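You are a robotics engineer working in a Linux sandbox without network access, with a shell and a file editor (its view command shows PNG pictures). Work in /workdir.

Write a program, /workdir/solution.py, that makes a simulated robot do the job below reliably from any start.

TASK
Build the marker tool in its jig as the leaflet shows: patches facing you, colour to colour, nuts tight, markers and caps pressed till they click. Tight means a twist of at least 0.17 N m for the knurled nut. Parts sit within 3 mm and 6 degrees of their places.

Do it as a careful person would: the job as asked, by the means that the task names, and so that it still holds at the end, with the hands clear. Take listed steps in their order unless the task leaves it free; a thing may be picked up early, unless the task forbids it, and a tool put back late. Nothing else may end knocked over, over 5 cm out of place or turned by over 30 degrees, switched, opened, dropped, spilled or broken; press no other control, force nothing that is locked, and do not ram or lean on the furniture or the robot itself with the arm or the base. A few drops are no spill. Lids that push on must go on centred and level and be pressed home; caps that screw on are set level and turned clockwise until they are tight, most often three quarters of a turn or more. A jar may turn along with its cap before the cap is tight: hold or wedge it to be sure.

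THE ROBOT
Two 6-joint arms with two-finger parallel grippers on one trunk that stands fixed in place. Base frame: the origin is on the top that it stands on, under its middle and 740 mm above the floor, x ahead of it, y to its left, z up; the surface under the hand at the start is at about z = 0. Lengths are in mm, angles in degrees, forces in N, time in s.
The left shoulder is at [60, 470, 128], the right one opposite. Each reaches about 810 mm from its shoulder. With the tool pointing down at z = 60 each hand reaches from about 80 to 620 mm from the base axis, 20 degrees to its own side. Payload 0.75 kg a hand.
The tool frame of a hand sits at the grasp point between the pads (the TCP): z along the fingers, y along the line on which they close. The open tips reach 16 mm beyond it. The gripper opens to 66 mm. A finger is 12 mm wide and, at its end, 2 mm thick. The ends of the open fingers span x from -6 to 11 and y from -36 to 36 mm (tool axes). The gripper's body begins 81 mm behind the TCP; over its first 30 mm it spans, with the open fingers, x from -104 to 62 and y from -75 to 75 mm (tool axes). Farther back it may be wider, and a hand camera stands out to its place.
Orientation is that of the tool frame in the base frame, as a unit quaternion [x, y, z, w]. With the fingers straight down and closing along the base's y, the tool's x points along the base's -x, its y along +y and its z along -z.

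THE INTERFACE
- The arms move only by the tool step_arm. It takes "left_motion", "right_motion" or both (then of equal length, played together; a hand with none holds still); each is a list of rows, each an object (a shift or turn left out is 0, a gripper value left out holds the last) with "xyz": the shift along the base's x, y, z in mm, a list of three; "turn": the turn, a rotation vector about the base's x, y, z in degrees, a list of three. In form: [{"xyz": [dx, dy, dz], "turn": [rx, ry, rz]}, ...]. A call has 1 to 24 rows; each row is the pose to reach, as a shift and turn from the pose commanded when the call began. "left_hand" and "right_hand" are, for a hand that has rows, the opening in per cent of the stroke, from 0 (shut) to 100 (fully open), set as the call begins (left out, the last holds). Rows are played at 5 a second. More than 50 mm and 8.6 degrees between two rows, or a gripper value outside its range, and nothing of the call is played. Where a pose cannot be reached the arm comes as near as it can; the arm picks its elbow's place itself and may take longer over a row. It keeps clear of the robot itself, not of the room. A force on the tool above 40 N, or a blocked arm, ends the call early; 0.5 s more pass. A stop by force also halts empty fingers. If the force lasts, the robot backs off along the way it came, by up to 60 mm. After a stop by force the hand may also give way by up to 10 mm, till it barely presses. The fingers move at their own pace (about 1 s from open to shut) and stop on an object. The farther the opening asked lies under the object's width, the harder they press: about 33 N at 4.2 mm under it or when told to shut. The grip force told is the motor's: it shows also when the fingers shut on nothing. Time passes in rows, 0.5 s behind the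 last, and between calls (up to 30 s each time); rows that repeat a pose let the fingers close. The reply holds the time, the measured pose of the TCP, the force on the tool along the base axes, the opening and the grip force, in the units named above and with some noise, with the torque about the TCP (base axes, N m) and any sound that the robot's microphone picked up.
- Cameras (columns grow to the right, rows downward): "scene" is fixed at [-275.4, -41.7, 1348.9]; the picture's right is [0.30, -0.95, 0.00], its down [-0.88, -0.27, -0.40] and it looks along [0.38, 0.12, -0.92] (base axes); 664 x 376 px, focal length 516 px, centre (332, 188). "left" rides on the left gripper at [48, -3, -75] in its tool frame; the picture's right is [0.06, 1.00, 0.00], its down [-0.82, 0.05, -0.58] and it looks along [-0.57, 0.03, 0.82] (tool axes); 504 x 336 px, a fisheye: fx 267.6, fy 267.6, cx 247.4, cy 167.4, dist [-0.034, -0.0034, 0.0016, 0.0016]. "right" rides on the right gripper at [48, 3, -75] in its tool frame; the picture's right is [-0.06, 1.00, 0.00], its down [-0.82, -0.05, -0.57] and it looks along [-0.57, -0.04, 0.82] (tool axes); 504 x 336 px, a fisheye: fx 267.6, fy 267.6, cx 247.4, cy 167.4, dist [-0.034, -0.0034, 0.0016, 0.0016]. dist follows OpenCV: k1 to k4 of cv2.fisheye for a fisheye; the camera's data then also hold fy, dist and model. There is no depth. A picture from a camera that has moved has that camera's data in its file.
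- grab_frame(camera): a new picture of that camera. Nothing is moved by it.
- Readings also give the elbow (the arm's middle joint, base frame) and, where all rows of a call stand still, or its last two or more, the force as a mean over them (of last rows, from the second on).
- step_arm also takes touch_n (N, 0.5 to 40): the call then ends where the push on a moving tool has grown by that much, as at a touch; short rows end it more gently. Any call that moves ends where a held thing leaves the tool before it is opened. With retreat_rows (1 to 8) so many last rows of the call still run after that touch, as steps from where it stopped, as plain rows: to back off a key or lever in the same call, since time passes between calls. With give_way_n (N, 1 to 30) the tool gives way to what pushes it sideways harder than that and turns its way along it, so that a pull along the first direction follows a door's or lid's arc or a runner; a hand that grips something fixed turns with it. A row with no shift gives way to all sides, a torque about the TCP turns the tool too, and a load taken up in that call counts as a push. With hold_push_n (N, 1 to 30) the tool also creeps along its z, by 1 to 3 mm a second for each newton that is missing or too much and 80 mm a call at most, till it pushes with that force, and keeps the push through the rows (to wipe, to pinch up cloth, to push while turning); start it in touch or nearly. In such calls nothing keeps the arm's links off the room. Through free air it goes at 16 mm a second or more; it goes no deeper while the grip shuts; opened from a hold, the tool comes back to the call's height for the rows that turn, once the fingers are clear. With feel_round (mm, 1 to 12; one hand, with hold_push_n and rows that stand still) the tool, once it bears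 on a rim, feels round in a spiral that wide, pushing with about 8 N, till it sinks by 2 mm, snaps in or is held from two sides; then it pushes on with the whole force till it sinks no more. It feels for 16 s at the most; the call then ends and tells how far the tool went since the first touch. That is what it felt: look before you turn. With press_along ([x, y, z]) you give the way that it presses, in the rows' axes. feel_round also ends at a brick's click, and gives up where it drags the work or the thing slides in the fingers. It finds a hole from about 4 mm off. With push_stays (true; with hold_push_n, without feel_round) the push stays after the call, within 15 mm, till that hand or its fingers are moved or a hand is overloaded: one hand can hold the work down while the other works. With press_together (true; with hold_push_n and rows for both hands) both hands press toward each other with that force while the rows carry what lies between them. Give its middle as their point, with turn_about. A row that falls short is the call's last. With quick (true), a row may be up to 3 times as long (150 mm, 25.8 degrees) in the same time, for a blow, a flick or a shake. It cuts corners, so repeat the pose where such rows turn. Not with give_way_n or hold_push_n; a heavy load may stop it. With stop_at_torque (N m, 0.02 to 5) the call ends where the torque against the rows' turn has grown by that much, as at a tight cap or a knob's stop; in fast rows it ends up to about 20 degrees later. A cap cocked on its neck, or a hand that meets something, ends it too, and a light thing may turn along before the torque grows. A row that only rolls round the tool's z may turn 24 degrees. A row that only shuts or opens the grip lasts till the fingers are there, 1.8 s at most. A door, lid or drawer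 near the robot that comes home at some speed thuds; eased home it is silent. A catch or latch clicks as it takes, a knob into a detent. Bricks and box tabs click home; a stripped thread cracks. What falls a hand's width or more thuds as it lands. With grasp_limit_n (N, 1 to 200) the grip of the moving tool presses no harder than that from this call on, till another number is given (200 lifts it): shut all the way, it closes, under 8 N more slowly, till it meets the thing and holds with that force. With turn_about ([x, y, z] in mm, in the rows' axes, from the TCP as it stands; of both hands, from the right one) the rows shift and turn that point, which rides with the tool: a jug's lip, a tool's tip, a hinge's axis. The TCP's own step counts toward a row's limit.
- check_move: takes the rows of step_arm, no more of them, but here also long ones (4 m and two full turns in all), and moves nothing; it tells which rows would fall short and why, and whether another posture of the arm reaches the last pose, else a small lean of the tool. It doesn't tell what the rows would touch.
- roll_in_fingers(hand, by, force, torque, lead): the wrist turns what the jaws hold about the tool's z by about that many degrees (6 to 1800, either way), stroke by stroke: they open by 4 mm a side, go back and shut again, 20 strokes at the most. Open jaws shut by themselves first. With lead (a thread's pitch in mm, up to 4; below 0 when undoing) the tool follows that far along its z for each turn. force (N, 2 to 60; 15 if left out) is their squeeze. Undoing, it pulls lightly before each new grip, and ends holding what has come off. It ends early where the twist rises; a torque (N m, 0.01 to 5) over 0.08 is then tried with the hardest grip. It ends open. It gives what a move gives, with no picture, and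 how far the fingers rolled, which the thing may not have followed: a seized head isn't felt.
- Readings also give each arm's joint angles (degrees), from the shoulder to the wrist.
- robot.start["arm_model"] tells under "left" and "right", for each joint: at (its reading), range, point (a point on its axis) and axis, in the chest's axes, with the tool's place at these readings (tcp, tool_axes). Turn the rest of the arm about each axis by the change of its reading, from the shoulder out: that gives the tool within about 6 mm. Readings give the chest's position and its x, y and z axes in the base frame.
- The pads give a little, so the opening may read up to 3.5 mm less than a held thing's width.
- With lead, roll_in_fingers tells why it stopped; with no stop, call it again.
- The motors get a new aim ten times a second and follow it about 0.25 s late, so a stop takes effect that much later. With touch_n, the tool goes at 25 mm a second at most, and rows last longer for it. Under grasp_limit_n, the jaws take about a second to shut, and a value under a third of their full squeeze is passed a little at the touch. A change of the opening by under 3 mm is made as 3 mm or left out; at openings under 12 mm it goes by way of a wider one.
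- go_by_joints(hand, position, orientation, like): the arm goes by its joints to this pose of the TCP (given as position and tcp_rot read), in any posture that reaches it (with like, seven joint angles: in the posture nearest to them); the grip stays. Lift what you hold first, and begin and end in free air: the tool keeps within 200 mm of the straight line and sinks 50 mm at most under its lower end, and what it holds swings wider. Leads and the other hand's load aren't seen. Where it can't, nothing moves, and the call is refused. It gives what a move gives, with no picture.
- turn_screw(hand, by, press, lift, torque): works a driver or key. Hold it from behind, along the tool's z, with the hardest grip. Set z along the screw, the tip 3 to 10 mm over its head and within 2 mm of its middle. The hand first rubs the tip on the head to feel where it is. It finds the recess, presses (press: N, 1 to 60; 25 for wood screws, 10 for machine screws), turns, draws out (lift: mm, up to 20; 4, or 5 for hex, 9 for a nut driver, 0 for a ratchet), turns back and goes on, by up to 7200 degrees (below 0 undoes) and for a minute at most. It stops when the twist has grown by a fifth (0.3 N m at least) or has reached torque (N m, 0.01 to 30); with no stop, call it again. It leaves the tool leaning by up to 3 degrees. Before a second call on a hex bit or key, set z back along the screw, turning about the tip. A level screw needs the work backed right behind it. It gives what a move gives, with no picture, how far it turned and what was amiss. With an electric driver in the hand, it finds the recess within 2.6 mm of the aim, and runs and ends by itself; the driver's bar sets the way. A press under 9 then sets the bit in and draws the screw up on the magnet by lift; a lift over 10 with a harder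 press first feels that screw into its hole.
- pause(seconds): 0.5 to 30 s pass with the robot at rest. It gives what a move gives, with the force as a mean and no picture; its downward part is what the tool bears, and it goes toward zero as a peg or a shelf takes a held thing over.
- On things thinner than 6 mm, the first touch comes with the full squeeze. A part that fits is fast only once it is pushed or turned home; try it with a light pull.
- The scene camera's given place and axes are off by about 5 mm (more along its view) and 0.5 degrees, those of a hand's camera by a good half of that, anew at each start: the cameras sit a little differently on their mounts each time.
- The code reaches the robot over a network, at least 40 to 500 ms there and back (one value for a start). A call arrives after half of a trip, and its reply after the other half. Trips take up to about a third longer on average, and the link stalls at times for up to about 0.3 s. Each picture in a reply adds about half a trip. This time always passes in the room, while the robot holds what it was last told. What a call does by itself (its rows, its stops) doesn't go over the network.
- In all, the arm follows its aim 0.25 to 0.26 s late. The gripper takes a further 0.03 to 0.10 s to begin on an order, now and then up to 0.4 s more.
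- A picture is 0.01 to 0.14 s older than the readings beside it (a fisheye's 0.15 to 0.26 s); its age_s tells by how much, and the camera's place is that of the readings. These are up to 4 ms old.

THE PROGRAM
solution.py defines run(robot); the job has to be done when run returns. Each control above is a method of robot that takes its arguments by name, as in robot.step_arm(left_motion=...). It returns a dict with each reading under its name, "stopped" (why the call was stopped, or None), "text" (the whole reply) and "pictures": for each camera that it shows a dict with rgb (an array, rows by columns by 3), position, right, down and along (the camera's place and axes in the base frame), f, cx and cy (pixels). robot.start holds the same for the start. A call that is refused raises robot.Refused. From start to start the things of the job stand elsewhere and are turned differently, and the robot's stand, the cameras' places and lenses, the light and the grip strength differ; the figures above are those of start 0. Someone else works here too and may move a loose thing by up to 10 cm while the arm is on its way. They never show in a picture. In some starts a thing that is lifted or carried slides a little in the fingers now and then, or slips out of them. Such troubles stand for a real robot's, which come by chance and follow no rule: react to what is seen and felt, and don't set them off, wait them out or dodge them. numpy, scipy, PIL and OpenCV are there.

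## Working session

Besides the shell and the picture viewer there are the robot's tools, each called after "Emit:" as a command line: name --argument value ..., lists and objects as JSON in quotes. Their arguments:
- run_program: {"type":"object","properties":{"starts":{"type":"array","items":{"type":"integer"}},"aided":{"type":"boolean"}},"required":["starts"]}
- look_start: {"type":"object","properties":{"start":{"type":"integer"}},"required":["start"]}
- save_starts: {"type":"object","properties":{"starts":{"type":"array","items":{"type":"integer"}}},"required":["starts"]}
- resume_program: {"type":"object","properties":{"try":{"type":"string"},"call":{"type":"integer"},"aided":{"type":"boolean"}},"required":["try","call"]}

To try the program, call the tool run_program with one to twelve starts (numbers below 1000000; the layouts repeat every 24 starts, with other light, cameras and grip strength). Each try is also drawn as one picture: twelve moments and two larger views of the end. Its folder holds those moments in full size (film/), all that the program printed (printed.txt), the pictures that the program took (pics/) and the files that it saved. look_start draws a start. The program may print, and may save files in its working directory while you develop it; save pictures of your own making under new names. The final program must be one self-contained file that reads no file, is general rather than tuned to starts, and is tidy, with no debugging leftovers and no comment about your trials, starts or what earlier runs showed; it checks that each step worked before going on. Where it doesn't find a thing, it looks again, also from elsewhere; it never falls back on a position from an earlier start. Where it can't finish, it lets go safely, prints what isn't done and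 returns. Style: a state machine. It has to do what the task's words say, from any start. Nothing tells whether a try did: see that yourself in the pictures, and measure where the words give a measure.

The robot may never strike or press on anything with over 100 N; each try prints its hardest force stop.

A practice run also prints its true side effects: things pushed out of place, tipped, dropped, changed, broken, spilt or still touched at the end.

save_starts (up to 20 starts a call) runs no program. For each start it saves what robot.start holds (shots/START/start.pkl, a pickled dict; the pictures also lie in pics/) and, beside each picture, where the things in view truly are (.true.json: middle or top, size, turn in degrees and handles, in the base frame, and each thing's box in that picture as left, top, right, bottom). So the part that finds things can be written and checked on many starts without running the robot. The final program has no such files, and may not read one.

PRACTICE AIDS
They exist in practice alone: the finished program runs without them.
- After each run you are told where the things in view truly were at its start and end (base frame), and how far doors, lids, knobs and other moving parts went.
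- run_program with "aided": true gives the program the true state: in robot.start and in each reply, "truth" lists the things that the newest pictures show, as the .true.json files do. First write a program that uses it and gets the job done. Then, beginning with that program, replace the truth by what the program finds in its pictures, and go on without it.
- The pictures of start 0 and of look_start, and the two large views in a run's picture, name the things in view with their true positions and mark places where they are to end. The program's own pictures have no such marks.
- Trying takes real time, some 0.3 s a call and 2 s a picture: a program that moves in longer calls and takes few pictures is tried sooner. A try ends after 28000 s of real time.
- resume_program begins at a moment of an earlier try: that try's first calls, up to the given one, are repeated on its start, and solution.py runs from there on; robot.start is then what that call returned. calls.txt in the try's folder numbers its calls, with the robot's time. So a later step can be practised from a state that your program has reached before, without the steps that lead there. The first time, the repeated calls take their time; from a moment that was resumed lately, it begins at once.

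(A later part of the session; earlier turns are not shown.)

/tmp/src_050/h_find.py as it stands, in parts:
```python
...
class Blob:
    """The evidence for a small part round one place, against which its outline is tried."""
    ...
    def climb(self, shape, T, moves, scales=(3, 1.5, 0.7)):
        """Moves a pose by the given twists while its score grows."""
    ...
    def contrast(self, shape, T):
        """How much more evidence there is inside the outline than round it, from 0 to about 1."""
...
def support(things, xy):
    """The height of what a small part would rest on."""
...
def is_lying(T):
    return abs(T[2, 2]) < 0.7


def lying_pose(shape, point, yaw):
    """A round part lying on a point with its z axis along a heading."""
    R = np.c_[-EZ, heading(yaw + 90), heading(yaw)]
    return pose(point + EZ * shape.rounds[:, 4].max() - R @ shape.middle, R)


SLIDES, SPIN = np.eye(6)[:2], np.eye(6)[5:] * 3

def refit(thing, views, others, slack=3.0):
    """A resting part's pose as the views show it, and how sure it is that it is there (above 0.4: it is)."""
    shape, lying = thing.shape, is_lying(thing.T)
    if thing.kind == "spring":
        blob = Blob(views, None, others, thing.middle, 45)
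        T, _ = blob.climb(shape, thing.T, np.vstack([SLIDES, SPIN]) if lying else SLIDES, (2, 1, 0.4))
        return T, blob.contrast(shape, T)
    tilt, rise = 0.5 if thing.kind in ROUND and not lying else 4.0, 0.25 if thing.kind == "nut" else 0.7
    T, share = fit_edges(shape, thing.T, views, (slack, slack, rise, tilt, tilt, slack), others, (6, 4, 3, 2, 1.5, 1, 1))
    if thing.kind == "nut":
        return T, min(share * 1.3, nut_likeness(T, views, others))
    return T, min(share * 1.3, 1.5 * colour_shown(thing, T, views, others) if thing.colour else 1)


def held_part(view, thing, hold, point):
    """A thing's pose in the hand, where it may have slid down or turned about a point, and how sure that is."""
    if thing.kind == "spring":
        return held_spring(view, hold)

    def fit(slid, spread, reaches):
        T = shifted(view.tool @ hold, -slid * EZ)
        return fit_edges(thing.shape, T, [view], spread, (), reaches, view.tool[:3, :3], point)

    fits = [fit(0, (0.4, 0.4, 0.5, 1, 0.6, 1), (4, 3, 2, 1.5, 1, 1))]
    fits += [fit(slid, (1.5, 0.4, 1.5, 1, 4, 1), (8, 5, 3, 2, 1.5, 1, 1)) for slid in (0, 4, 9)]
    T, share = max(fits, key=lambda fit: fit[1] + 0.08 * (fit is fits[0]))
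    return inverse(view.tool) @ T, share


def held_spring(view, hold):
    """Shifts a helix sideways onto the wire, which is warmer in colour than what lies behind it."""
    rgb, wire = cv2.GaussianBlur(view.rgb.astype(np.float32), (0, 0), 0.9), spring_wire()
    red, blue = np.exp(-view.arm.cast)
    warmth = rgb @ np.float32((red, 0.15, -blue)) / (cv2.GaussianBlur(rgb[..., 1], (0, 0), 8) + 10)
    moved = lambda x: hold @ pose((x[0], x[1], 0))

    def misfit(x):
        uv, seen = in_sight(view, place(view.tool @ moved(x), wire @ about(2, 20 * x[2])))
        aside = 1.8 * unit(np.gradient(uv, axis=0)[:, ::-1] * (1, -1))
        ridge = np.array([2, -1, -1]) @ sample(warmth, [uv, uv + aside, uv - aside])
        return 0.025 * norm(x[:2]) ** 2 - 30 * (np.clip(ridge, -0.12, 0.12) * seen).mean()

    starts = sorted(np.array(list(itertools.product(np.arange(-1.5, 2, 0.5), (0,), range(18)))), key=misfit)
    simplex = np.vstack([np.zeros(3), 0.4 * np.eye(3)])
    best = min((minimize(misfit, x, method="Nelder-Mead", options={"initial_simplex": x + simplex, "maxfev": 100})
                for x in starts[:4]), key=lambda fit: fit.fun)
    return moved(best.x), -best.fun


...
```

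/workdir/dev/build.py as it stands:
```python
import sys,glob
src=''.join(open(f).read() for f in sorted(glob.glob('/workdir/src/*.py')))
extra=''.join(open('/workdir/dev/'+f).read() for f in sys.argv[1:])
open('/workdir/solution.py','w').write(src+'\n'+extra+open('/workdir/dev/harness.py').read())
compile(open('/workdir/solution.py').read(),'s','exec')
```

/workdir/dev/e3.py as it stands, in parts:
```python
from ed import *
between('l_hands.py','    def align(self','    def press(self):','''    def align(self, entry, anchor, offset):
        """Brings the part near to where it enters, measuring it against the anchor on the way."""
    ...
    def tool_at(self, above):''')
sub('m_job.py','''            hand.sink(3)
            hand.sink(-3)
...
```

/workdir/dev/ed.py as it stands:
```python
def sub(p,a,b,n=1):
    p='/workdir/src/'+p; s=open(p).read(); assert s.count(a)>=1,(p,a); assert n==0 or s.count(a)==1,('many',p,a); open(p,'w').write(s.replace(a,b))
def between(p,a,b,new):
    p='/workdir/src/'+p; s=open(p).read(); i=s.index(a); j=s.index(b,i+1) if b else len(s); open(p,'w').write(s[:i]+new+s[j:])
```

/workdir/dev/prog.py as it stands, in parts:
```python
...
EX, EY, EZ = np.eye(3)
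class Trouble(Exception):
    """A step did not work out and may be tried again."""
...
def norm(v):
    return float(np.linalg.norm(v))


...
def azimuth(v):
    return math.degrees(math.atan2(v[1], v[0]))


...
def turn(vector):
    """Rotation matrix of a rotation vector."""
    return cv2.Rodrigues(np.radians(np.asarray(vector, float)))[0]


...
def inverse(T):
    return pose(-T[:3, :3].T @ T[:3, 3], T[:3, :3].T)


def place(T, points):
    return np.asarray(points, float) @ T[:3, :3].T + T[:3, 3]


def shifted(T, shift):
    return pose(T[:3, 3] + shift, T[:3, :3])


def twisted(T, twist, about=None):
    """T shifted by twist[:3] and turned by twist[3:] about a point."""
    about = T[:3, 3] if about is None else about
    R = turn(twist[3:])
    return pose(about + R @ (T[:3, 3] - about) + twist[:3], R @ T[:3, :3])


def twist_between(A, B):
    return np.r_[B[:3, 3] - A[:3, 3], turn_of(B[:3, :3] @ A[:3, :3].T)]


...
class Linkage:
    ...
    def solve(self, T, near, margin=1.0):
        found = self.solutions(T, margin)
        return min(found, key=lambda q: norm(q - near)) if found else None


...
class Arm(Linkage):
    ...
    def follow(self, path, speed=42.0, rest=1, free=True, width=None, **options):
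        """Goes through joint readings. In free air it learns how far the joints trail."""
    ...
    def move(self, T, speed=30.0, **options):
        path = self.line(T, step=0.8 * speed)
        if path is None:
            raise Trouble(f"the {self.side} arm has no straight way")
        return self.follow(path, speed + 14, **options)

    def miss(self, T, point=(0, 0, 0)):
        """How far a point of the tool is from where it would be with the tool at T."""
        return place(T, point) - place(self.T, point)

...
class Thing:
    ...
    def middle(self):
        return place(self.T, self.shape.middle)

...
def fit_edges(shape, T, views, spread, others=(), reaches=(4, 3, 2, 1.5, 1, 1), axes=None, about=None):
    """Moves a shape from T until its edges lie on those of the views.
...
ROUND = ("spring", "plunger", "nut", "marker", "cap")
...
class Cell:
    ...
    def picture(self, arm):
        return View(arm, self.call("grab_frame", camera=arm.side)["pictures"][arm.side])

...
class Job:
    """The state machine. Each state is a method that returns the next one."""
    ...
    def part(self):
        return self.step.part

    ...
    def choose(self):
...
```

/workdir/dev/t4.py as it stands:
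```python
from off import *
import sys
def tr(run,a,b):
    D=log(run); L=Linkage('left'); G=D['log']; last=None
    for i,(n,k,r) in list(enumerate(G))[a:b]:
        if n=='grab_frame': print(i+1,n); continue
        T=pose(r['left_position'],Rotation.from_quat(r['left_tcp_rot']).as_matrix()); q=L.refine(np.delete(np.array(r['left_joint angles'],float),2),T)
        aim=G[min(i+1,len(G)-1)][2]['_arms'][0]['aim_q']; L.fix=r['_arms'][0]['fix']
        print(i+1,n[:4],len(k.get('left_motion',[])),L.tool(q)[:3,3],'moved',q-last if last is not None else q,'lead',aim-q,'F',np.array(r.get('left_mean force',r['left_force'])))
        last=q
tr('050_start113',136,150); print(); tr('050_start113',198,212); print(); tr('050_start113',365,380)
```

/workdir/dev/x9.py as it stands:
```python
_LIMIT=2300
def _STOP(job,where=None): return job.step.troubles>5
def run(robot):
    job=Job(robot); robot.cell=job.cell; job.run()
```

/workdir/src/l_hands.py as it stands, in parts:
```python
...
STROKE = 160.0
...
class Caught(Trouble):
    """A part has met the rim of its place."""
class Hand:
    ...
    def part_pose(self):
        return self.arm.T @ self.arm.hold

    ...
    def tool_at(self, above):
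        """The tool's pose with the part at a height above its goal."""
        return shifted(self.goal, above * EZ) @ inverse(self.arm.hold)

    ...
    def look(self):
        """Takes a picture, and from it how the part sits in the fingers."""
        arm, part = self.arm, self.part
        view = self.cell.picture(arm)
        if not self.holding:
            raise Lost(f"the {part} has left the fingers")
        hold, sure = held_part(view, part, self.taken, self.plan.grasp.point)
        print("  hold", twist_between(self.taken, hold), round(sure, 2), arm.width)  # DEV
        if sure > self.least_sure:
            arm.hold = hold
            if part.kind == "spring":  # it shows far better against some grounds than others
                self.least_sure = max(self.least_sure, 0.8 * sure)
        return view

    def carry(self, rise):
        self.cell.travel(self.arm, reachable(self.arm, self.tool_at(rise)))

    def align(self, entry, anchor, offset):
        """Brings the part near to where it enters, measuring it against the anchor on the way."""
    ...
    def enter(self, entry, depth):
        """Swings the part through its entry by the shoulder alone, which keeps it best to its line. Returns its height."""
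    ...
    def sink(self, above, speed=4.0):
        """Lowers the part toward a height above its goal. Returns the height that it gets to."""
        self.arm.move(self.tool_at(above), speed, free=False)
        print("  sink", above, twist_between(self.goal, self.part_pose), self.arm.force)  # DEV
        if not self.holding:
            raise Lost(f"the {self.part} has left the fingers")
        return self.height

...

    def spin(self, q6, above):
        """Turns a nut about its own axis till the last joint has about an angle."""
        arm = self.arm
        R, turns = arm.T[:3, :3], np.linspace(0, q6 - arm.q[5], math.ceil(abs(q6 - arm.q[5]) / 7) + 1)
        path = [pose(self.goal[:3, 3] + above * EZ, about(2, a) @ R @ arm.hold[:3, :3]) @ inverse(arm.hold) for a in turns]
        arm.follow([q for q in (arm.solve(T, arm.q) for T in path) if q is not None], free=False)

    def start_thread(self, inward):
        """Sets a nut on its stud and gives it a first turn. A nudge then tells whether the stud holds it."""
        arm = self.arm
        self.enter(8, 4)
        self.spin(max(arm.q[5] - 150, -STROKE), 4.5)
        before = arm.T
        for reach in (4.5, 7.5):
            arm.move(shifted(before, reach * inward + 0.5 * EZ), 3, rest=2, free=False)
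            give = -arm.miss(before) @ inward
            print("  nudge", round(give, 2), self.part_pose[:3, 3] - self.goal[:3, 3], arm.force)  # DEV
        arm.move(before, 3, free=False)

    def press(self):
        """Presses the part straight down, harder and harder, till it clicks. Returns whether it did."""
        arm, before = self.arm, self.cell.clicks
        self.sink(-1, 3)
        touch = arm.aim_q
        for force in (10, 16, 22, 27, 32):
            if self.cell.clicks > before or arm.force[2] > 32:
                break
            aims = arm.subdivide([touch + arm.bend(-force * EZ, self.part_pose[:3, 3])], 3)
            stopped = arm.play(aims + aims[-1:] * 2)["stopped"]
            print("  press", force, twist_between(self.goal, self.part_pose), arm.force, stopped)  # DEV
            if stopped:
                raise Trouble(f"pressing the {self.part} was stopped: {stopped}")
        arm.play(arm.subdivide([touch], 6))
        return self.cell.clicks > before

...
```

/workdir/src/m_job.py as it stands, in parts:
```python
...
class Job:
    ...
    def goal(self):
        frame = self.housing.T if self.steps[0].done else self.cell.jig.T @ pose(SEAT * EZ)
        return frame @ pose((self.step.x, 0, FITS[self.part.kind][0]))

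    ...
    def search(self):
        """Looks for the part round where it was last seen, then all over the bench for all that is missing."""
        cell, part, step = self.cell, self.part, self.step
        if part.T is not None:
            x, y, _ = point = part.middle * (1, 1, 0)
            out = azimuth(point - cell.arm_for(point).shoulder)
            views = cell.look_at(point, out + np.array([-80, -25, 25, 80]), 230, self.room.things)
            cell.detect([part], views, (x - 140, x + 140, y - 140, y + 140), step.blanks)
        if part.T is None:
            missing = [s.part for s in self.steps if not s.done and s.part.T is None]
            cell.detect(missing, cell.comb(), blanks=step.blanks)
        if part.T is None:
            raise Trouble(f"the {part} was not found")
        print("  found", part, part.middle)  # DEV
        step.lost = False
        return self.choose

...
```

```bash
cd /workdir/dev; cat > e4.py <<'E'
from ed import *
between('h_find.py','def refit(','    if thing.kind == "nut":\n        return T, min(share * 1.3, nut_like','''def refit(thing, views, others, slack=3.0):
    """A resting part's pose as the views show it, and how sure it is that it is there (above 0.4: it is)."""
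    shape, T, lying = thing.shape, thing.T, is_lying(thing.T)
    under = support(others, (thing.middle + np.outer((-1, 0, 1), thing.axis) * (shape.radius + 4))[:, :2])
    level = thing.kind in ROUND and (not lying or np.ptp(under) == 0 and thing.kind != "nut")
    if level and lying:
        T = lying_pose(shape, np.r_[thing.middle[:2], under[1]], azimuth(thing.axis))
    if thing.kind == "spring":
        blob = Blob(views, None, others, thing.middle, 45)
        T, _ = blob.climb(shape, T, np.vstack([SLIDES, SPIN]) if lying else SLIDES, (2, 1, 0.4))
        return T, blob.contrast(shape, T)
    tilt, rise = 0.5 if level else 4.0, 0.25 if thing.kind == "nut" else 0.7
    T, share = fit_edges(shape, T, views, (slack, slack, rise, tilt, tilt, slack), others, (6, 4, 3, 2, 1.5, 1, 1))
''')
between('h_find.py','    fits = [fit(0, (0.4, 0.4, 0.5, 1, 0.6, 1)','def held_spring','''    def merit(fit):
        shift = place(fit[0], point) - place(view.tool @ hold, point)
        return fit[1] + 0.08 * (fit is fits[0]) - 0.015 * norm(shift[:2]) - 0.04 * max(shift[2], 0)

    fits = [fit(0, (0.4, 0.4, 0.5, 1, 0.6, 1), (4, 3, 2, 1.5, 1, 1))]
    fits += [fit(slid, (1.5, 0.4, 1.5, 1, 4, 1), (8, 5, 3, 2, 1.5, 1, 1)) for slid in (0, 4, 9)]
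    T, share = max(fits, key=merit)
    return inverse(view.tool) @ T, share


''')
sub('l_hands.py','''            if part.kind == "spring":  # it shows far better against some grounds than others
                self.least_sure = max(self.least_sure, 0.8 * sure)
''','''            if part.kind == "spring":  # it shows far better against some grounds than others
                self.least_sure = max(self.least_sure, 0.8 * sure)
            elif norm(twist_between(self.taken, hold)) > 3.5:
                self.taken = hold
''')
E
python3 e4.py; cat > x11.py <<'E'
_LIMIT=700
def _STOP(job,where=None): return job.step.troubles>2
def run(robot):
    job=Job(robot); robot.cell=job.cell
    def tr(note):
        job.cell.picture(job.cell.left)
        print('   TRUTH',note,[(t['name'][-7:],t['centre'],t['tilt']) for t in robot.truth if t['centre'][2]>50 and ('nut' in t['name'] or 'housing' in t['name'])])
    fit=job.fit; choose=job.choose
    def choose2():
        for s in job.steps:
            if s.part.kind in('spring','plunger'): s.done=True
        return choose()
    def fit2():
        if job.part.kind!='nut': return fit()
        hand=job.hand; arm=hand.arm
        for off in [(0,0),(2.2,0),(0,0),(0,-2.2),(0,0),(0,2.2),(-1.2,0),(0,1.2)]:
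            print('OFFSET',off)
            hand.carry(30); hand.align(8,job.anchor,np.r_[off,0.]); 
            hand.start_thread(-np.sign(job.step.x)*job.housing.T[:3,0]); tr('on')
            hand.spin(STROKE,5.5); hand.sink(12,3); tr('up')
            h=[t for t in robot.truth if 'housing' in t['name']]
            if h and h[0]['centre'][2]>60 or h and h[0]['tilt']>0: print('LIFTED'); hand.sink(6,3); return None
        return None
    job.fit=fit2; job.choose=choose2
    job.run()
E
cd ..; python3 dev/build.py x11.py; tail -15 dev/dry.out | grep -E "FAIL|NOWAY|putoff" | cut -c1-400; tail -1 dev/dry.out | cut -c1-100
```

```text
21 0 23s spring[154, 188, 10] l>aside(end) c7 l90; nut[76, -57, 8] r>aside c6 l20; teal cap[264, -19
```

Emit:
run_program --starts '[102]' --aided true

```text
start 102: the program ran to its end; ended at 69 s after 45 calls; force stops 0; side effects: none; picture: runs/051_start102/film.png
truly, at the start (base frame, mm): tool housing middle [389.0, 203.0, 49.0], turned 162.0 degrees; retaining plate middle [346.0, 455.0, 21.0], turned -90.0 degrees; coil spring middle [456.0, 532.0, 15.0], turned 92.0 degrees; orange plunger middle [415.0, 63.0, 25.0], turned 130.0 degrees; coil spring middle [348.0, 305.0, 15.0], turned -84.0 degrees; purple plunger middle [506.0, 502.0, 25.0], turned -117.0 degrees; coil spring middle [147.0, 342.0, 15.0], turned -1.0 degrees; teal plunger middle [430.0, 430.0, 25.0], turned -66.0 degrees; orange marker middle [407.0, -69.0, 69.0], turned 104.0 degrees; orange marker cap middle [231.0, 2.0, 8.0], turned -98.0 degrees; purple marker middle [420.0, -119.0, 69.0], turned 104.0 degrees; purple marker cap middle [166.0, -75.0, 8.0], turned 23.0 degrees; teal marker middle [395.0, -19.0, 69.0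], turned 104.0 degrees; teal marker cap middle [72.0, 124.0, 8.0], turned -125.0 degrees; knurled nut middle [174.0, 210.0, 8.0], turned -11.0 degrees; knurled nut middle [149.0, 99.0, 8.0], turned 35.0 degrees
truly, at the end (base frame, mm): tool housing middle [389.0, 203.0, 49.0], turned 162.0 degrees; retaining plate middle [346.0, 455.0, 21.0], turned -90.0 degrees; coil spring middle [456.0, 532.0, 15.0], turned 92.0 degrees; coil spring middle [348.0, 305.0, 15.0], turned -84.0 degrees; purple plunger middle [506.0, 502.0, 25.0], turned -117.0 degrees; coil spring middle [147.0, 342.0, 15.0], turned -1.0 degrees; teal plunger middle [430.0, 430.0, 25.0], turned -66.0 degrees; orange marker middle [407.0, -69.0, 69.0], turned 104.0 degrees; orange marker cap middle [231.0, 2.0, 8.0], turned -98.0 degrees; purple marker middle [420.0, -119.0, 69.0], turned 104.0 degrees; purple marker cap middle [166.0, -75.0, 8.0], turned 23.0 degrees; teal marker middle [395.0, -19.0, 69.0], turned 104.0 degrees; teal marker cap middle [72.0, 124.0, 8.0], turned -125.0 degrees; knurled nut middle [174.0, 210.0, 8.0], turned -11.0 degrees; knurled nut middle [149.0, 99.0, 8.0], turned 35.0 degrees; marker stand middle [378.0, -76.0, 20.0], turned -76.0 degrees
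786 564 [14 18 19 20 26 25 13 36 60 48  7 43 36 46 21 24 26 20 28 34] [0.06 0.05 0.06 0.01 0.02 0.02]
984 803 [23 29 31 21 27 40 28 39 77 66 21 70 44 55 36 33 35 38 39 51] [0.07 0.07 0.08 0.03 0.02 0.03]
[]
Traceback (most recent call last):
  File "solution.py", line 2487, in run
    try: _run0(R)
         ~~~~~^^^
  File "solution.py", line 2443, in run
    job.run()
    ~~~~~~~^^
  File "solution.py", line 2174, in run
    state = state()
  File "solution.py", line 2430, in choose2
    return choose()
  File "solution.py", line 2210, in choose
    _keep(self.cell.robot, self, str(self.step and self.step.part))  # DEV
    ~~~~~^^^^^^^^^^^^^^^^^^^^^^^^^^^^^^^^^^^^^^^^^^^^^^^^^^^^^^^^^^
  File "solution.py", line 2473, in _keep
    n=R.first+len(R.log); _P(open('state%d.pkl'%n,'wb')).dump(obj); print('[%d t=%.0f] %s'%(n,R.time,note))
                          ~~~~~~~~~~~~~~~~~~~~~~~~~~~~~~~~~~~^^^^^
AttributeError: Can't get local object 'run.<locals>.fit2'

real 68 s cpu 34 s
```

```bash
cd /workdir/dev; cat > x11.py <<'E'
_LIMIT=700
def _STOP(job,where=None): return job.step.troubles>2
class Job2(Job):
    def tr(job,note):
        job.cell.picture(job.cell.left)
        print('   TRUTH',note,[(t['name'][-7:],t['centre'],t['tilt']) for t in job.cell.robot.truth if t['centre'][2]>50 and ('nut' in t['name'] or 'housing' in t['name'])])
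    def choose(job):
        for s in job.steps:
            if s.part.kind in('spring','plunger'): s.done=True
        return Job.choose(job)
    def fit(job):
        if job.part.kind!='nut': return Job.fit(job)
        hand=job.hand; arm=hand.arm
        for off in [(0,0),(2.2,0),(0,0),(0,-2.2),(0,0),(0,2.2),(-1.2,0),(0,1.2)]:
            print('OFFSET',off)
            hand.carry(30); hand.align(8,job.anchor,np.r_[off,0.]); 
            hand.start_thread(-np.sign(job.step.x)*job.housing.T[:3,0]); job.tr('on')
            hand.spin(STROKE,5.5); hand.sink(12,3); job.tr('up')
            h=[t for t in job.cell.robot.truth if 'housing' in t['name']]
            if h and (h[0]['centre'][2]>60 or h[0]['tilt']>0): print('LIFTED'); hand.sink(6,3); return None
        return None
def run(robot):
    job=Job2(robot); robot.cell=job.cell; job.run()
E
cd ..; python3 dev/build.py x11.py; grep -E "FAIL|NOWAY|putoff" dev/dry.out | cut -c1-400; tail -1 dev/dry.out | cut -c1-100
```

```text
23 1 20s nut[54, -174, 8] r>aside c4 l10; teal cap[398, 232, 8] l c19 l65; purple cap[307, 48, 8] l>
```

Emit:
run_program --starts '[102]' --aided true

```text
start 102: the program ran to its end; ended at 460 s after 252 calls; force stops 0; side effects: none; picture: runs/052_start102/film.png
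truly, at the start (base frame, mm): tool housing middle [389.0, 203.0, 49.0], turned 162.0 degrees; retaining plate middle [346.0, 455.0, 21.0], turned -90.0 degrees; coil spring middle [456.0, 532.0, 15.0], turned 92.0 degrees; orange plunger middle [415.0, 63.0, 25.0], turned 130.0 degrees; coil spring middle [348.0, 305.0, 15.0], turned -84.0 degrees; purple plunger middle [506.0, 502.0, 25.0], turned -117.0 degrees; coil spring middle [147.0, 342.0, 15.0], turned -1.0 degrees; teal plunger middle [430.0, 430.0, 25.0], turned -66.0 degrees; orange marker middle [407.0, -69.0, 69.0], turned 104.0 degrees; orange marker cap middle [231.0, 2.0, 8.0], turned -98.0 degrees; purple marker middle [420.0, -119.0, 69.0], turned 104.0 degrees; purple marker cap middle [166.0, -75.0, 8.0], turned 23.0 degrees; teal marker middle [395.0, -19.0, 69.0], turned 104.0 degrees; teal marker cap middle [72.0, 124.0, 8.0], turned -125.0 degrees; knurled nut middle [174.0, 210.0, 8.0], turned -11.0 degrees; knurled nut middle [149.0, 99.0, 8.0], turned 35.0 degrees
truly, at the end (base frame, mm): tool housing middle [269.0, 215.0, 59.0], turned -90.0 degrees; retaining plate middle [269.0, 214.0, 95.0], turned -89.0 degrees; coil spring middle [456.0, 532.0, 15.0], turned 92.0 degrees; orange plunger middle [415.0, 63.0, 25.0], turned 130.0 degrees; coil spring middle [348.0, 305.0, 15.0], turned -84.0 degrees; purple plunger middle [506.0, 502.0, 25.0], turned -117.0 degrees; coil spring middle [147.0, 342.0, 15.0], turned -1.0 degrees; teal plunger middle [430.0, 430.0, 25.0], turned -66.0 degrees; orange marker middle [407.0, -69.0, 69.0], turned 104.0 degrees; orange marker cap middle [231.0, 2.0, 8.0], turned -98.0 degrees; purple marker middle [420.0, -119.0, 69.0], turned 104.0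 degrees; purple marker cap middle [166.0, -75.0, 8.0], turned 23.0 degrees; teal marker middle [395.0, -19.0, 69.0], turned 104.0 degrees; teal marker cap middle [72.0, 124.0, 8.0], turned -125.0 degrees; knurled nut middle [174.0, 210.0, 8.0], turned -11.0 degrees; knurled nut middle [269.0, 281.0, 114.0], turned -86.0 degrees
 ] [ 0.83 -0.67  0.16] 0.38 3.86
  aligned [-0.21 -0.25  0.3 ] [-0.1   0.33 -0.06]
  enter 4 [-0.09  0.19  5.8   0.16  0.68 -0.09] [-4.3  3.1  6.5]
  nudge 0.92 [-0.43 -0.52  5.89] [-7.18 11.72 -1.99]
  nudge 1.15 [-0.27 -0.61  5.71] [-11.8   18.81   2.48]
   TRUTH on [('housing', [270.0, 215.0, 59.0], 0), ('led nut', [270.0, 281.0, 114.0], 0)]
trouble: the left arm has no straight way
OFFSET (0, 0)
  hold [-0.52  0.47 -0.66  0.44  1.09  0.01] 0.66 21.2
  anchor [-0.19 -0.86 -0.09] [ 0.66 -0.66 -0.24] 0.34 3.4
  hold [-0.56  0.62 -0.62  0.38  1.06  0.01] 0.69 21.2
  anchor [ 0.16 -0.67  0.36] [ 0.78 -0.59  0.3 ] 0.4 4.29
  aligned [0.06 0.29 0.28] [ 0.07  0.37 -0.06]
  enter 4 [-0.05  0.28  5.68  0.49  0.87 -0.24] [-5.2  5.3  4.9]
  nudge 0.43 [-0.23 -0.93  7.1 ] [-7.25 13.33 -1.4 ]
  nudge 0.53 [ 0.09 -0.88  6.59] [-10.72  19.17   3.39]
   TRUTH on [('housing', [270.0, 215.0, 59.0], 1), ('led nut', [271.0, 281.0, 114.0], 1)]
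trouble: the left arm has no straight way
OFFSET (0, 0)
  hold [ 0.65  0.72 -0.01  0.03  4.81 -0.  ] 0.69 21.2
  anchor [ 0.05 -0.93  0.38] [ 0.61 -0.8   0.29] 0.38 4.26
  hold [-0.06  0.23  0.04 -0.58 -0.1   0.05] 0.73 21.2
  anchor [ 0.03 -0.83  0.52] [ 0.94 -0.83  0.5 ] 0.44 4.26
  aligned [ 0.18 -0.11  0.55] [ 0.74 -0.23 -0.13]
  enter 4 [-0.3  -0.31  9.42  0.61 -0.13 -0.08] [-7.8  6.6 12.2]
  nudge 0.63 [-0.24 -1.39  8.48] [-4.67 10.47 -1.05]
  nudge 0.75 [ 0.14 -1.44  8.3 ] [-5.76 14.67  1.69]
   TRUTH on [('housing', [270.0, 215.0, 59.0], 0), ('led nut', [270.0, 281.0, 114.0], 0)]
trouble: the left arm has no straight way
OFFSET (0, 0)
  hold [-0.14  0.13  0.08 -0.36  0.23  0.03] 0.72 21.2
  anchor [-0.13 -0.77  0.43] [ 0.59 -0.53  0.2 ] 0.39 4.01
  hold [-0.08  0.15  0.   -0.27  0.28  0.02] 0.74 21.2
  anchor [-0.08 -1.04  0.56] [ 0.84 -0.79  0.31] 0.38 4.4
  aligned [ 0.11  0.39 -0.  ] [ 0.19  0.79 -0.08]
  enter 4 [ 1.39  0.53  9.62 -0.03  0.47 -0.09] [-6.6  4.3 11.1]
  nudge 4.55 [-0.66 -7.73 10.29] [-5.83  5.69 -3.13]
  nudge 7.49 [  0.47 -10.78   9.88] [-5.15  5.63 -1.43]
   TRUTH on [('housing', [270.0, 215.0, 59.0], 0), ('led nut', [269.0, 280.0, 116.0], 0)]
  sink 12 [ 8.13 15.12 13.61  2.53 -1.53 -0.07] [-2.4 23.3  0.6]
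trouble: the nut has left the fingers
  check [ 0.81 -0.22  5.63  0.13 -0.08 -0.  ] 0.59
  check [ 0.46  0.13  6.18  0.18 -0.01 -0.  ] 0.61
trouble: the nut is not seated
[252 t=460] nut
not done: nut, nut, teal marker, purple marker, orange marker, teal cap, purple cap, orange cap
real 302 s cpu 49 s
```

```bash
cd /workdir; sed -n '1,40p' runs/052_start102/printed.txt | cut -c1-140; cd dev; sed -i 's/^tr(.*//' t4.py; cat > t8.py <<'E'
from t4 import *
tr('052_start102',108,140); print(); tr('052_start102',222,244)
E
python3 t8.py
```

```text
723 528 [12 19 16 23 21 21 15 22 50 48 10 45 40 31 19 20 24 26 29 37] [0.06 0.08 0.07 0.02 0.02 0.01]
900 729 [21 22 21 18 31 28 27 34 66 58 18 67 48 41 27 30 37 41 37 57] [0.1  0.08 0.11 0.02 0.02 0.03]
[]
[45 t=69] housing
housing left  cost 4.2 lean 0 54 54
  pick housing [ 0.21 -1.22  0.33 -0.71  0.28  0.01] 1
  pick housing [ 0.01  0.08  0.03 -0.14 -0.05 -0.04] 0.97
  grip 33.5 [-0.63 -0.15  0.16 -0.09  0.04  0.34]
  hold [ 1.33  0.53 -0.18 -0.01  0.22 -0.08] 0.79 33.5
  hold [ 1.29  1.15 -0.06 -0.46  0.25 -0.05] 0.81 33.5
  anchor [-0.46  0.57  0.26] [-0.44  0.8   0.38] 0.87 2.65
  hold [ 1.45  1.02 -0.2  -0.39  0.28 -0.05] 0.79 33.5
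  anchor [-0.61  0.68  0.14] [-0.61  1.02  0.17] 0.87 2.87
  aligned [ 0.28 -0.56 -0.03] [ 0.62 -0.49 -0.12]
  enter 3 [ 0.19  0.89  6.31  1.12 -0.1  -0.14] [ 0.4 -2.3  5.7]
  sink -3 [-0.13 -0.8   0.21 -0.19 -0.21 -0.2 ] [ 1.4 -2.8 16.2]
  check [-0.57  0.22 -0.35 -0.2   0.13 -0.16] 0.74
[79 t=151] housing
plate left  cost 4.5 lean 0 54 54
  pick plate [ 0.39 -0.67  0.27  0.27 -0.35 -0.13] 1
  pick plate [ 0.01  0.05  0.03 -0.01  0.27 -0.02] 1
  grip 32.9 [ 0.54 -0.81  0.35  0.39  0.1  -0.15]
  hold [ 0.02  0.57  0.22  0.86 -0.25  0.1 ] 0.81 32.9
  hold [ 0.09  0.63  0.06  0.83 -0.09  0.16] 0.76 32.9
  anchor [-0.35 -0.26  0.1 ] [-0.34 -0.26  0.1 ] 0.0 4.1
  hold [ 0.07  0.62  0.13  0.81 -0.15  0.15] 0.75 32.9
  anchor [-0.36 -0.16  0.07] [-0.35 -0.16  0.07] 0.0 4.1
  aligned [ 0.03 -0.4   0.48] [0.62 0.32 0.03]
  enter 11 [ 0.49 -0.09 11.13  1.52  0.95  0.01] [-0.5  3.   2.1]
  sink 6 [ 0.29 -0.09  5.08  0.11 -0.05  0.09] [ 7.4 -8.5  1. ]
  sink 0 [ 0.53 -0.53  0.14 -0.31 -0.11  0.05] [ 0.4 -1.5 10.1]
  check [-0.32  0.19  0.03 -0.05  0.36  0.06] 0.82
[100 t=181] plate
nut left  cost 4.0 lean 0 43.2 43.2
  pick nut [-0.15 -0.88  0.09 -0.19  0.13 -0.  ] 0.77
  pick nut [-0.01 -0.08  0.24 -0.31  0.48 -0.02] 0.78
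  grip 22.9 [-0.16  0.45 -0.42 -0.01  0.03 -0.25]
  hold [ 0.25  0.58 -0.37  0.4   0.26  0.  ] 0.71 22.9
OFFSET (0, 0)
  hold [ 0.41  0.57 -0.    0.35  1.12  0.01] 0.65 22.9
109 step 10 [268.75 271.88 152.98] moved [ 42.74 -12.34 117.82   1.68  74.37 -48.36] lead [-1.29 -1.93  0.83  0.13 -0.31 -1.08] F [ 6.73 -6.38 -0.46]
110 step 4 [270.62 277.55 140.87] moved [-1.3  -0.04  2.46  0.3  -2.83 -1.14] lead [-0.47 -0.86  0.42  0.15 -0.5  -0.41] F [ 2.77 -3.03  2.83]
111 grab_frame
112 step 3 [269.39 277.38 133.2 ] moved [-0.33  0.08  1.47  0.79 -1.95 -0.25] lead [-0.54 -0.16  0.17  0.08 -0.4  -0.75] F [ 0.64 -1.56  3.55]
113 grab_frame
114 step 2 [270.89 277.54 133.04] moved [-0.01 -0.04  0.07 -0.33 -0.4  -0.14] lead [-0.38 -0.84 -0.13  0.08 -0.32 -0.66] F [ 4.8 -3.4  2.1]
115 step 2 [270.97 277.25 132.72] moved [-0.05  0.    0.06  0.14 -0.17 -0.11] lead [-0.33 -0.88 -0.12  0.23 -0.   -0.33] F [ 4.8 -4.6  1.1]
116 step 2 [269.88 277.96 131.63] moved [ 0.05 -0.02  0.24 -0.02  0.01  0.05] lead [-0.43 -0.85 -0.3   0.33  0.18 -0.49] F [ 3.9 -3.6 -1.2]
117 step 2 [270.77 277.43 133.34] moved [ 0.01 -0.38  0.04 -0.07 -0.36  0.52] lead [-0.39 -1.39 -0.1   0.18 -0.25 -0.62] F [ 6.3 -4.6 -0.4]
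118 step 2 [270.45 277.46 132.7 ] moved [-0.21  0.1   0.03  0.38  0.03 -0.91] lead [-0.17 -0.12 -0.09 -0.03  0.19 -0.29] F [ 1.2 -0.8  0.9]
119 step 4 [270.71 277.8  128.06] moved [-0.21  0.86  0.08  0.19 -0.11 -0.38] lead [-0.17  0.41 -0.14 -0.14  0.01 -0.04] F [-0.9  0.7  5.5]
120 step 18 [268.2  281.48 127.58] moved [  -0.1     0.27   -0.18   -0.2     1.51 -109.37] lead [-0.09 -0.25 -0.35 -0.36  0.42 -0.29] F [ 0.1 -2.6 -1.3]
121 step 4 [268.51 280.97 127.68] moved [ 0.14  0.24 -0.26 -0.15  0.23  0.08] lead [ 0.32  0.13 -0.77  0.2   0.02  0.37] F [-4.94  6.4  -1.32]
122 step 5 [269.12 280.24 127.6 ] moved [ 0.17  0.25 -0.24 -0.2   0.09  0.46] lead [ 0.6   0.25 -0.92  0.54 -0.56  0.35] F [-9.28 14.59  0.03]
123 step 2 [268.78 281.8  127.86] moved [-0.53 -0.6   0.55  0.5  -0.47 -0.71] lead [-0.31 -1.39  0.25  0.02 -0.19 -0.43] F [ 8.4 -9.5  1. ]
124 grab_frame
125 step 24 [273.01 278.64 127.75] moved [  1.05  -0.03   0.06  -1.72  -1.6  161.45] lead [-0.1   0.18 -0.63 -0.16  0.36  0.45] F [-4.6  1.7 -0.1]
126 step 24 [270.59 283.29 127.79] moved [ -1.34   0.18  -0.19   1.45   1.69 158.45] lead [-0.01 -1.11  0.03 -0.13 -0.07  0.37] F [ 7.  -6.1  1.3]
127 step 2 [270.66 283.32 127.75] moved [-0.25 -0.02  0.03  0.36 -0.05 -0.38] lead [-0.13 -0.8  -0.08 -0.31 -0.04 -0.04] F [ 2.8 -2.3  1.1]
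128 step 7 [270.62 284.93 159.73] moved [-0.4  -1.91 -4.53  0.18  6.75 -0.11] lead [ 0.02 -1.59 -0.72 -0.13  0.23 -0.2 ] F [ 1.29 -0.48 -6.65]
129 step 24 [270.97 279.65 153.82] moved [   1.22   -0.17    1.33   -0.64   -2.95 -179.38] lead [ 0.03 -0.08  0.   -0.   -0.23 -0.32] F [0.  0.6 4.4]
130 step 6 [270.37 279.64 151.13] moved [  0.18   0.11   0.42  -0.15  -0.46 -29.8 ] lead [ 0.05  0.03 -0.08  0.06 -0.33 -0.43] F [0.91 0.68 3.96]
131 step 3 [269.38 279.12 140.92] moved [ 0.12  0.53  1.53  0.15 -2.05 -0.18] lead [ 0.03  0.19 -0.11  0.18 -0.5   0.13] F [0.41 0.46 4.  ]
132 grab_frame
133 step 3 [270.18 277.28 133.5 ] moved [ 0.06  0.6   0.91  0.18 -1.85  0.09] lead [-0.03  0.12 -0.1   0.08 -0.21  0.05] F [ 0.02 -0.8   4.42]
134 grab_frame
135 step 2 [270.37 277.79 131.89] moved [-0.09  0.3   0.03 -0.02  0.02 -0.09] lead [-0.16 -0.14 -0.35  0.1  -0.5  -0.16] F [-4.2  1.8  0. ]
136 step 2 [272.12 278.01 132.25] moved [-0.54 -0.07  0.01  0.42 -0.34 -0.62] lead [ 0.3  -1.52 -0.33 -0.13 -0.24  0.37] F [ 6. -6. -1.]
137 step 2 [272.18 278.26 132.7 ] moved [-0.38 -0.09  0.    0.51  0.04 -0.55] lead [ 0.13 -1.46 -0.33  0.01  0.26 -0.1 ] F [ 5.1 -5.8 -1.9]
138 step 2 [272.05 278.27 132.61] moved [ 0.67 -0.09  0.09 -0.99 -0.13  0.93] lead [ 0.37 -0.67 -0.42 -0.22  0.06  0.55] F [ 1.4 -0.4 -2.3]
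139 step 2 [271.66 278.07 132.51] moved [ 0.09  0.05 -0.03 -0.01  0.09  0.1 ] lead [-0.21 -0.8  -0.3   0.59  0.18 -0.42] F [ 4.9 -4.4  1.2]
140 step 2 [270.12 276.72 132.43] moved [-0.07  0.    0.02  0.73  0.05 -0.33] lead [-0.05 -0.75 -0.35 -0.09 -0.11  0.28] F [ 2.7 -3.6  1.7]

223 step 24 [271.72 279.09 129.87] moved [ 41.23 -13.98 124.16   1.72  65.74   2.  ] lead [ 0.27 -0.08 -0.42  0.01 -0.11  0.83] F [ 0.9 -0.3  7.2]
224 step 24 [271.17 280.51 129.67] moved [  0.18   4.7   -4.69  -0.46   7.57 159.88] lead [ 0.03  0.11 -0.31 -0.29 -0.02  0.56] F [-5.9  3.1  1.3]
225 step 2 [271.16 280.72 129.66] moved [-0.11 -0.04  0.04  0.11 -0.03 -0.09] lead [ 0.13 -0.74 -0.24 -0.04  0.05 -0.06] F [ 2.8 -3.2  2.3]
226 step 7 [270.41 281.79 161.26] moved [-0.08 -1.77 -4.49  0.05  6.71 -0.1 ] lead [ 0.11 -1.61 -0.66  0.03  0.03 -0.09] F [ 1.41 -0.14 -6.53]
227 step 24 [271.54 278.34 153.71] moved [  -2.36   -2.7     4.14    4.02   -6.93 -184.15] lead [-0.1  -1.6   0.17  0.32 -0.3  -0.69] F [ 5.4 -5.1  1.3]
228 step 6 [270.35 278.48 151.75] moved [ -0.4   -0.61   1.02   0.81  -1.19 -31.07] lead [-0.13 -1.44 -0.02  0.22 -0.33 -0.41] F [ 6.61 -6.03  1.55]
229 step 3 [270.34 278.57 142.14] moved [-0.13  0.42  1.54  0.24 -2.14 -0.42] lead [ 0.16  0.2  -0.01  0.05 -0.42 -0.18] F [-0.31 -0.83  4.01]
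230 grab_frame
231 step 3 [270.26 279.15 134.65] moved [-0.04  0.25  1.28 -0.01 -1.75 -0.21] lead [ 0.06  0.14  0.07  0.1  -0.54 -0.25] F [-0.6 -0.6  4.4]
232 grab_frame
233 step 2 [270.91 278.97 133.01] moved [-0.31  0.27  0.09  0.4  -0.27 -0.48] lead [ 0.33  0.09 -0.38 -0.06 -0.46  0.05] F [-3.7  2.5  0.9]
234 step 2 [271.59 277.85 132.8 ] moved [ 0.07  0.1  -0.05  0.04 -0.29  0.04] lead [-0.05 -0.76 -0.24  0.26 -0.29 -0.38] F [ 0.4 -1.  -0.1]
235 step 2 [270.8  278.68 132.89] moved [-0.08  0.01 -0.04  0.06  0.39 -0.08] lead [ 0.11 -1.48 -0.25 -0.01 -0.11  0.02] F [ 0.7 -2.4 -5.2]
236 step 2 [271.2  278.56 133.11] moved [ 0.03 -0.1   0.06 -0.08 -0.2   0.05] lead [-0.   -0.58 -0.35  0.13 -0.39 -0.11] F [-0.8 -0.3 -0.6]
237 step 5 [272.38 278.76 131.7 ] moved [-0.17  0.4  -0.11 -0.02 -0.04 -0.18] lead [ 0.19  1.06 -0.17  0.07 -0.13  0.12] F [-6.6  4.3 11.1]
238 step 18 [270.79 277.42 131.67] moved [   2.33    4.24   -4.34   -3.02    6.56 -101.51] lead [-0.04  0.69 -0.25 -0.39  0.1  -0.54] F [-5.5  4.1  7.2]
239 step 4 [269.79 272.87 132.34] moved [ 0.74  0.42 -0.57  0.11  0.21  0.72] lead [ 0.09  0.09 -0.68  0.1  -0.01  0.06] F [-5.83  5.69 -3.13]
240 step 4 [270.86 269.92 131.92] moved [ 0.24  0.33 -0.28  0.08 -0.38 -0.02] lead [ 0.27  0.12 -0.8  -0.04 -0.11  0.5 ] F [-5.15  5.63 -1.43]
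241 step 5 [270.31 278.41 131.79] moved [-0.99 -1.07  1.15 -0.33 -0.   -0.78] lead [-0.13 -1.16 -0.24  0.04  0.26 -0.18] F [ 6.2 -7.2  0.8]
242 grab_frame
243 step 24 [276.53 295.84 129.62] moved [ -2.55  -4.93   5.3   -1.47  -6.26 110.89] lead [0. 0. 0. 0. 0. 0.] F [1.  0.2 1.6]
244 step 9 [278.36 292.38 135.59] moved [-0.42  0.01 -1.2   1.12  0.8  -8.72] lead [ 1.36  0.47 -0.64  3.29 -1.03 -0.08] F [-2.4 23.3  0.6]
```

```bash
cd /workdir/dev; cat > e5.py <<'E'
from ed import *
between('l_hands.py','    def spin(self','    def press(self):','''    def start_thread(self, inward):
        """Sets a nut on its stud and gives it a first turn. A nudge or two then tell whether the stud holds it."""
        arm = self.arm
        self.enter(8, 4)
        turns = np.arange(0, min(arm.q[5] + STROKE, 150), 7.0)
        path = [arm.solve(twisted(self.tool_at(4.5), np.r_[0, 0, 0, 0, 0, -a], self.goal[:3, 3]), arm.q) for a in turns]
        arm.follow([q for q in path if q is not None], free=False)
        before = arm.T
        for reach, most in ((4.5, 1.5), (7.5, 3.8)):
            arm.move(shifted(before, reach * inward + 0.5 * EZ), 3, rest=2, free=False)
            print("  nudge", round(-arm.miss(before) @ inward, 2), self.part_pose[:3, 3] - self.goal[:3, 3], arm.force)  # DEV
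            if -arm.miss(before) @ inward < most:
                arm.move(before, 3, free=False)
                return
        raise Caught("the nut does not go onto its stud")

''')
sub('m_job.py','''        if part.T is None:
            raise Trouble(f"the {part} was not found")
''','''        if part.T is None:
            step.troubles += 1
            raise Trouble(f"the {part} was not found")
''')
E
python3 e5.py; cd ..; python3 dev/build.py x9.py
```

```text
(no output)
```

Emit:
run_program --starts '[105]' --aided true

```text
start 105: the program ran to its end; ended at 1657 s after 894 calls; force stops 0; side effects: head cap orange is still touched; picture: runs/053_start105/film.png
truly, at the start (base frame, mm): tool housing middle [297.0, 197.0, 50.0], turned -170.0 degrees; retaining plate middle [362.0, 357.0, 21.0], turned -85.0 degrees; coil spring middle [471.0, 394.0, 15.0], turned -152.0 degrees; orange plunger middle [373.0, 111.0, 25.0], turned -126.0 degrees; coil spring middle [210.0, 297.0, 10.0], turned 175.0 degrees; purple plunger middle [532.0, 439.0, 25.0], turned 92.0 degrees; coil spring middle [199.0, 16.0, 15.0], turned -132.0 degrees; teal plunger middle [264.0, 535.0, 25.0], turned 165.0 degrees; orange marker middle [364.0, -85.0, 69.0], turned 98.0 degrees; orange marker cap middle [122.0, -114.0, 8.0], turned -155.0 degrees; purple marker middle [371.0, -137.0, 69.0], turned 98.0 degrees; purple marker cap middle [483.0, -212.0, 8.0], turned 40.0 degrees; teal marker middle [357.0, -34.0, 69.0], turned 98.0 degrees; teal marker cap middle [331.0, 51.0, 8.0], turned -81.0 degrees; knurled nut middle [283.0, 119.0, 8.0], turned 53.0 degrees; knurled nut middle [89.0, 56.0, 8.0], turned 158.0 degrees
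truly, at the end (base frame, mm): tool housing middle [220.0, 165.0, 59.0], turned -90.0 degrees; retaining plate middle [220.0, 164.0, 95.0], turned -90.0 degrees; orange plunger middle [219.0, 195.0, 81.0], turned -166.0 degrees; purple plunger middle [219.0, 164.0, 81.0], turned -57.0 degrees; teal plunger middle [220.0, 134.0, 81.0], turned 139.0 degrees; orange marker middle [219.0, 195.0, 127.0], turned 48.0 degrees; orange marker cap middle [222.0, 193.0, 218.0], turned 75.0 degrees; purple marker middle [219.0, 164.0, 127.0], turned 0.0 degrees; purple marker cap middle [219.0, 164.0, 175.0], turned 91.0 degrees; teal marker middle [220.0, 134.0, 127.0], turned 105.0 degrees; teal marker cap middle [220.0, 134.0, 175.0], turned 2.0 degrees; knurled nut middle [220.0, 99.0, 108.0], turned -176.0 degrees; knurled nut middle [220.0, 231.0, 108.0], turned 43.0 degrees; contour slice middle [275.0, -360.0, 31.0], turned -91.0 degrees; contour slice middle [385.0, -360.0, 43.0], turned -89.0 degrees; spacer block middle [420.0, -495.0, 8.0], turned -2.0 degrees
.68  0.04 -0.16 -0.16] [0.8 1.1 4.1]
  aligned [-0.06  0.25  0.15] [-0.23  0.18 -1.29]
  enter 15.0 [ 0.84 -2.06 19.24 -0.44  1.47 -1.16] [-5.6  2.2  5.9]
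trouble: the orange cap does not go in
  hold [ 0.21 -0.13  0.2   0.05 -0.18 -0.08] 0.67 14.2
  anchor [0. 0. 0.] [0. 0. 0.] 0.2 4.23
  hold [ 0.24 -0.06  0.21  0.   -0.17 -0.01] 0.68 14.2
  anchor [0. 0. 0.] [0. 0. 0.] 0.19 4.23
  sink 26.0 [ 1.02  0.76 26.62 -0.   -0.08 -0.09] [1.2 1.1 4.9]
  aligned [0.12 0.31 0.71] [-0.01  0.73 -0.17]
  enter 15.0 [ 0.98 -1.45 18.77  0.14  1.99  0.11] [-3.   2.1  6. ]
trouble: the orange cap does not go in
  hold [ 0.24 -0.05  0.24  0.02 -0.16 -0.03] 0.68 14.2
  anchor [0. 0. 0.] [0. 0. 0.] 0.19 4.13
  hold [ 0.28  0.02  0.14 -0.04 -0.12  0.05] 0.68 14.2
  anchor [0. 0. 0.] [0. 0. 0.] 0.19 4.17
  sink 26.0 [-0.32  0.07 25.54 -0.03 -0.12  0.18] [1.1 0.1 4.4]
  aligned [ 0.19 -0.18  0.51] [0.26 0.45 0.18]
  enter 15.0 [ 1.03 -2.35 18.67  0.41  1.83  0.3 ] [-4.5  2.7  5.1]
trouble: the orange cap does not go in
  hold [ 0.25 -0.01  0.24  0.02 -0.18 -0.03] 0.68 14.2
  anchor [0. 0. 0.] [0. 0. 0.] 0.18 3.97
  hold [ 0.28  0.07  0.19 -0.07 -0.12  0.11] 0.65 14.2
  anchor [0. 0. 0.] [0. 0. 0.] 0.17 4.33
  sink 26.0 [ 0.52  0.93 26.47  0.13 -0.31 -0.16] [1.6 1.2 4.7]
  aligned [0.11 0.1  0.18] [ 0.02  0.8  -0.1 ]
  enter 15.0 [ 0.93 -1.55 18.64  0.33  1.98  0.11] [-3.7  1.   3.7]
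trouble: the orange cap does not go in
  hold [ 0.28  0.01  0.19 -0.02 -0.12  0.02] 0.7 14.2
  anchor [0. 0. 0.] [0. 0. 0.] 0.18 4.14
  hold [ 0.27  0.04  0.26  0.   -0.13 -0.01] 0.67 14.2
  anchor [0. 0. 0.] [-0.63  1.19 -0.79] 0.26 4.14
  sink 26.0 [-0.34  0.24 26.22  0.16 -0.14 -0.11] [ 0.3 -1.8  4. ]
  aligned [ 0.16 -0.01  1.19] [ 0.45  0.44 -0.11]
  enter 15.0 [ 1.2  -2.9  19.1   0.31  2.13  0.29] [-5.8  3.8  5.4]
trouble: the orange cap does not go in
  hold [ 0.24  0.07  0.24 -0.05 -0.15  0.07] 0.7 14.2
  anchor [0. 0. 0.] [0. 0. 0.] 0.2 4.39
  hold [ 0.28  0.11  0.18 -0.09 -0.12  0.13] 0.68 14.2
  anchor [0. 0. 0.] [0. 0. 0.] 0.16 4.39
  sink 26.0 [ 0.08 -0.27 26.82  0.05  0.1  -0.09] [1.1 0.4 3.8]
  aligned [ 0.32 -0.18  0.18] [ 0.03  0.3  -0.83]
  enter 15.0 [ 1.78 -2.58 18.75 -0.02  1.51 -0.76] [-7.3  2.7  5.5]
trouble: the orange cap does not go in
  hold [ 0.26  0.03  0.25 -0.02 -0.14  0.03] 0.7 14.2
  anchor [0. 0. 0.] [ 0.69 -0.39 -0.05] 0.21 4.26
  hold [ 0.27  0.11  0.19 -0.08 -0.11  0.11] 0.67 14.2
  anchor [0. 0. 0.] [0. 0. 0.] 0.19 4.26
not done: orange cap
real 906 s cpu 103 s
```

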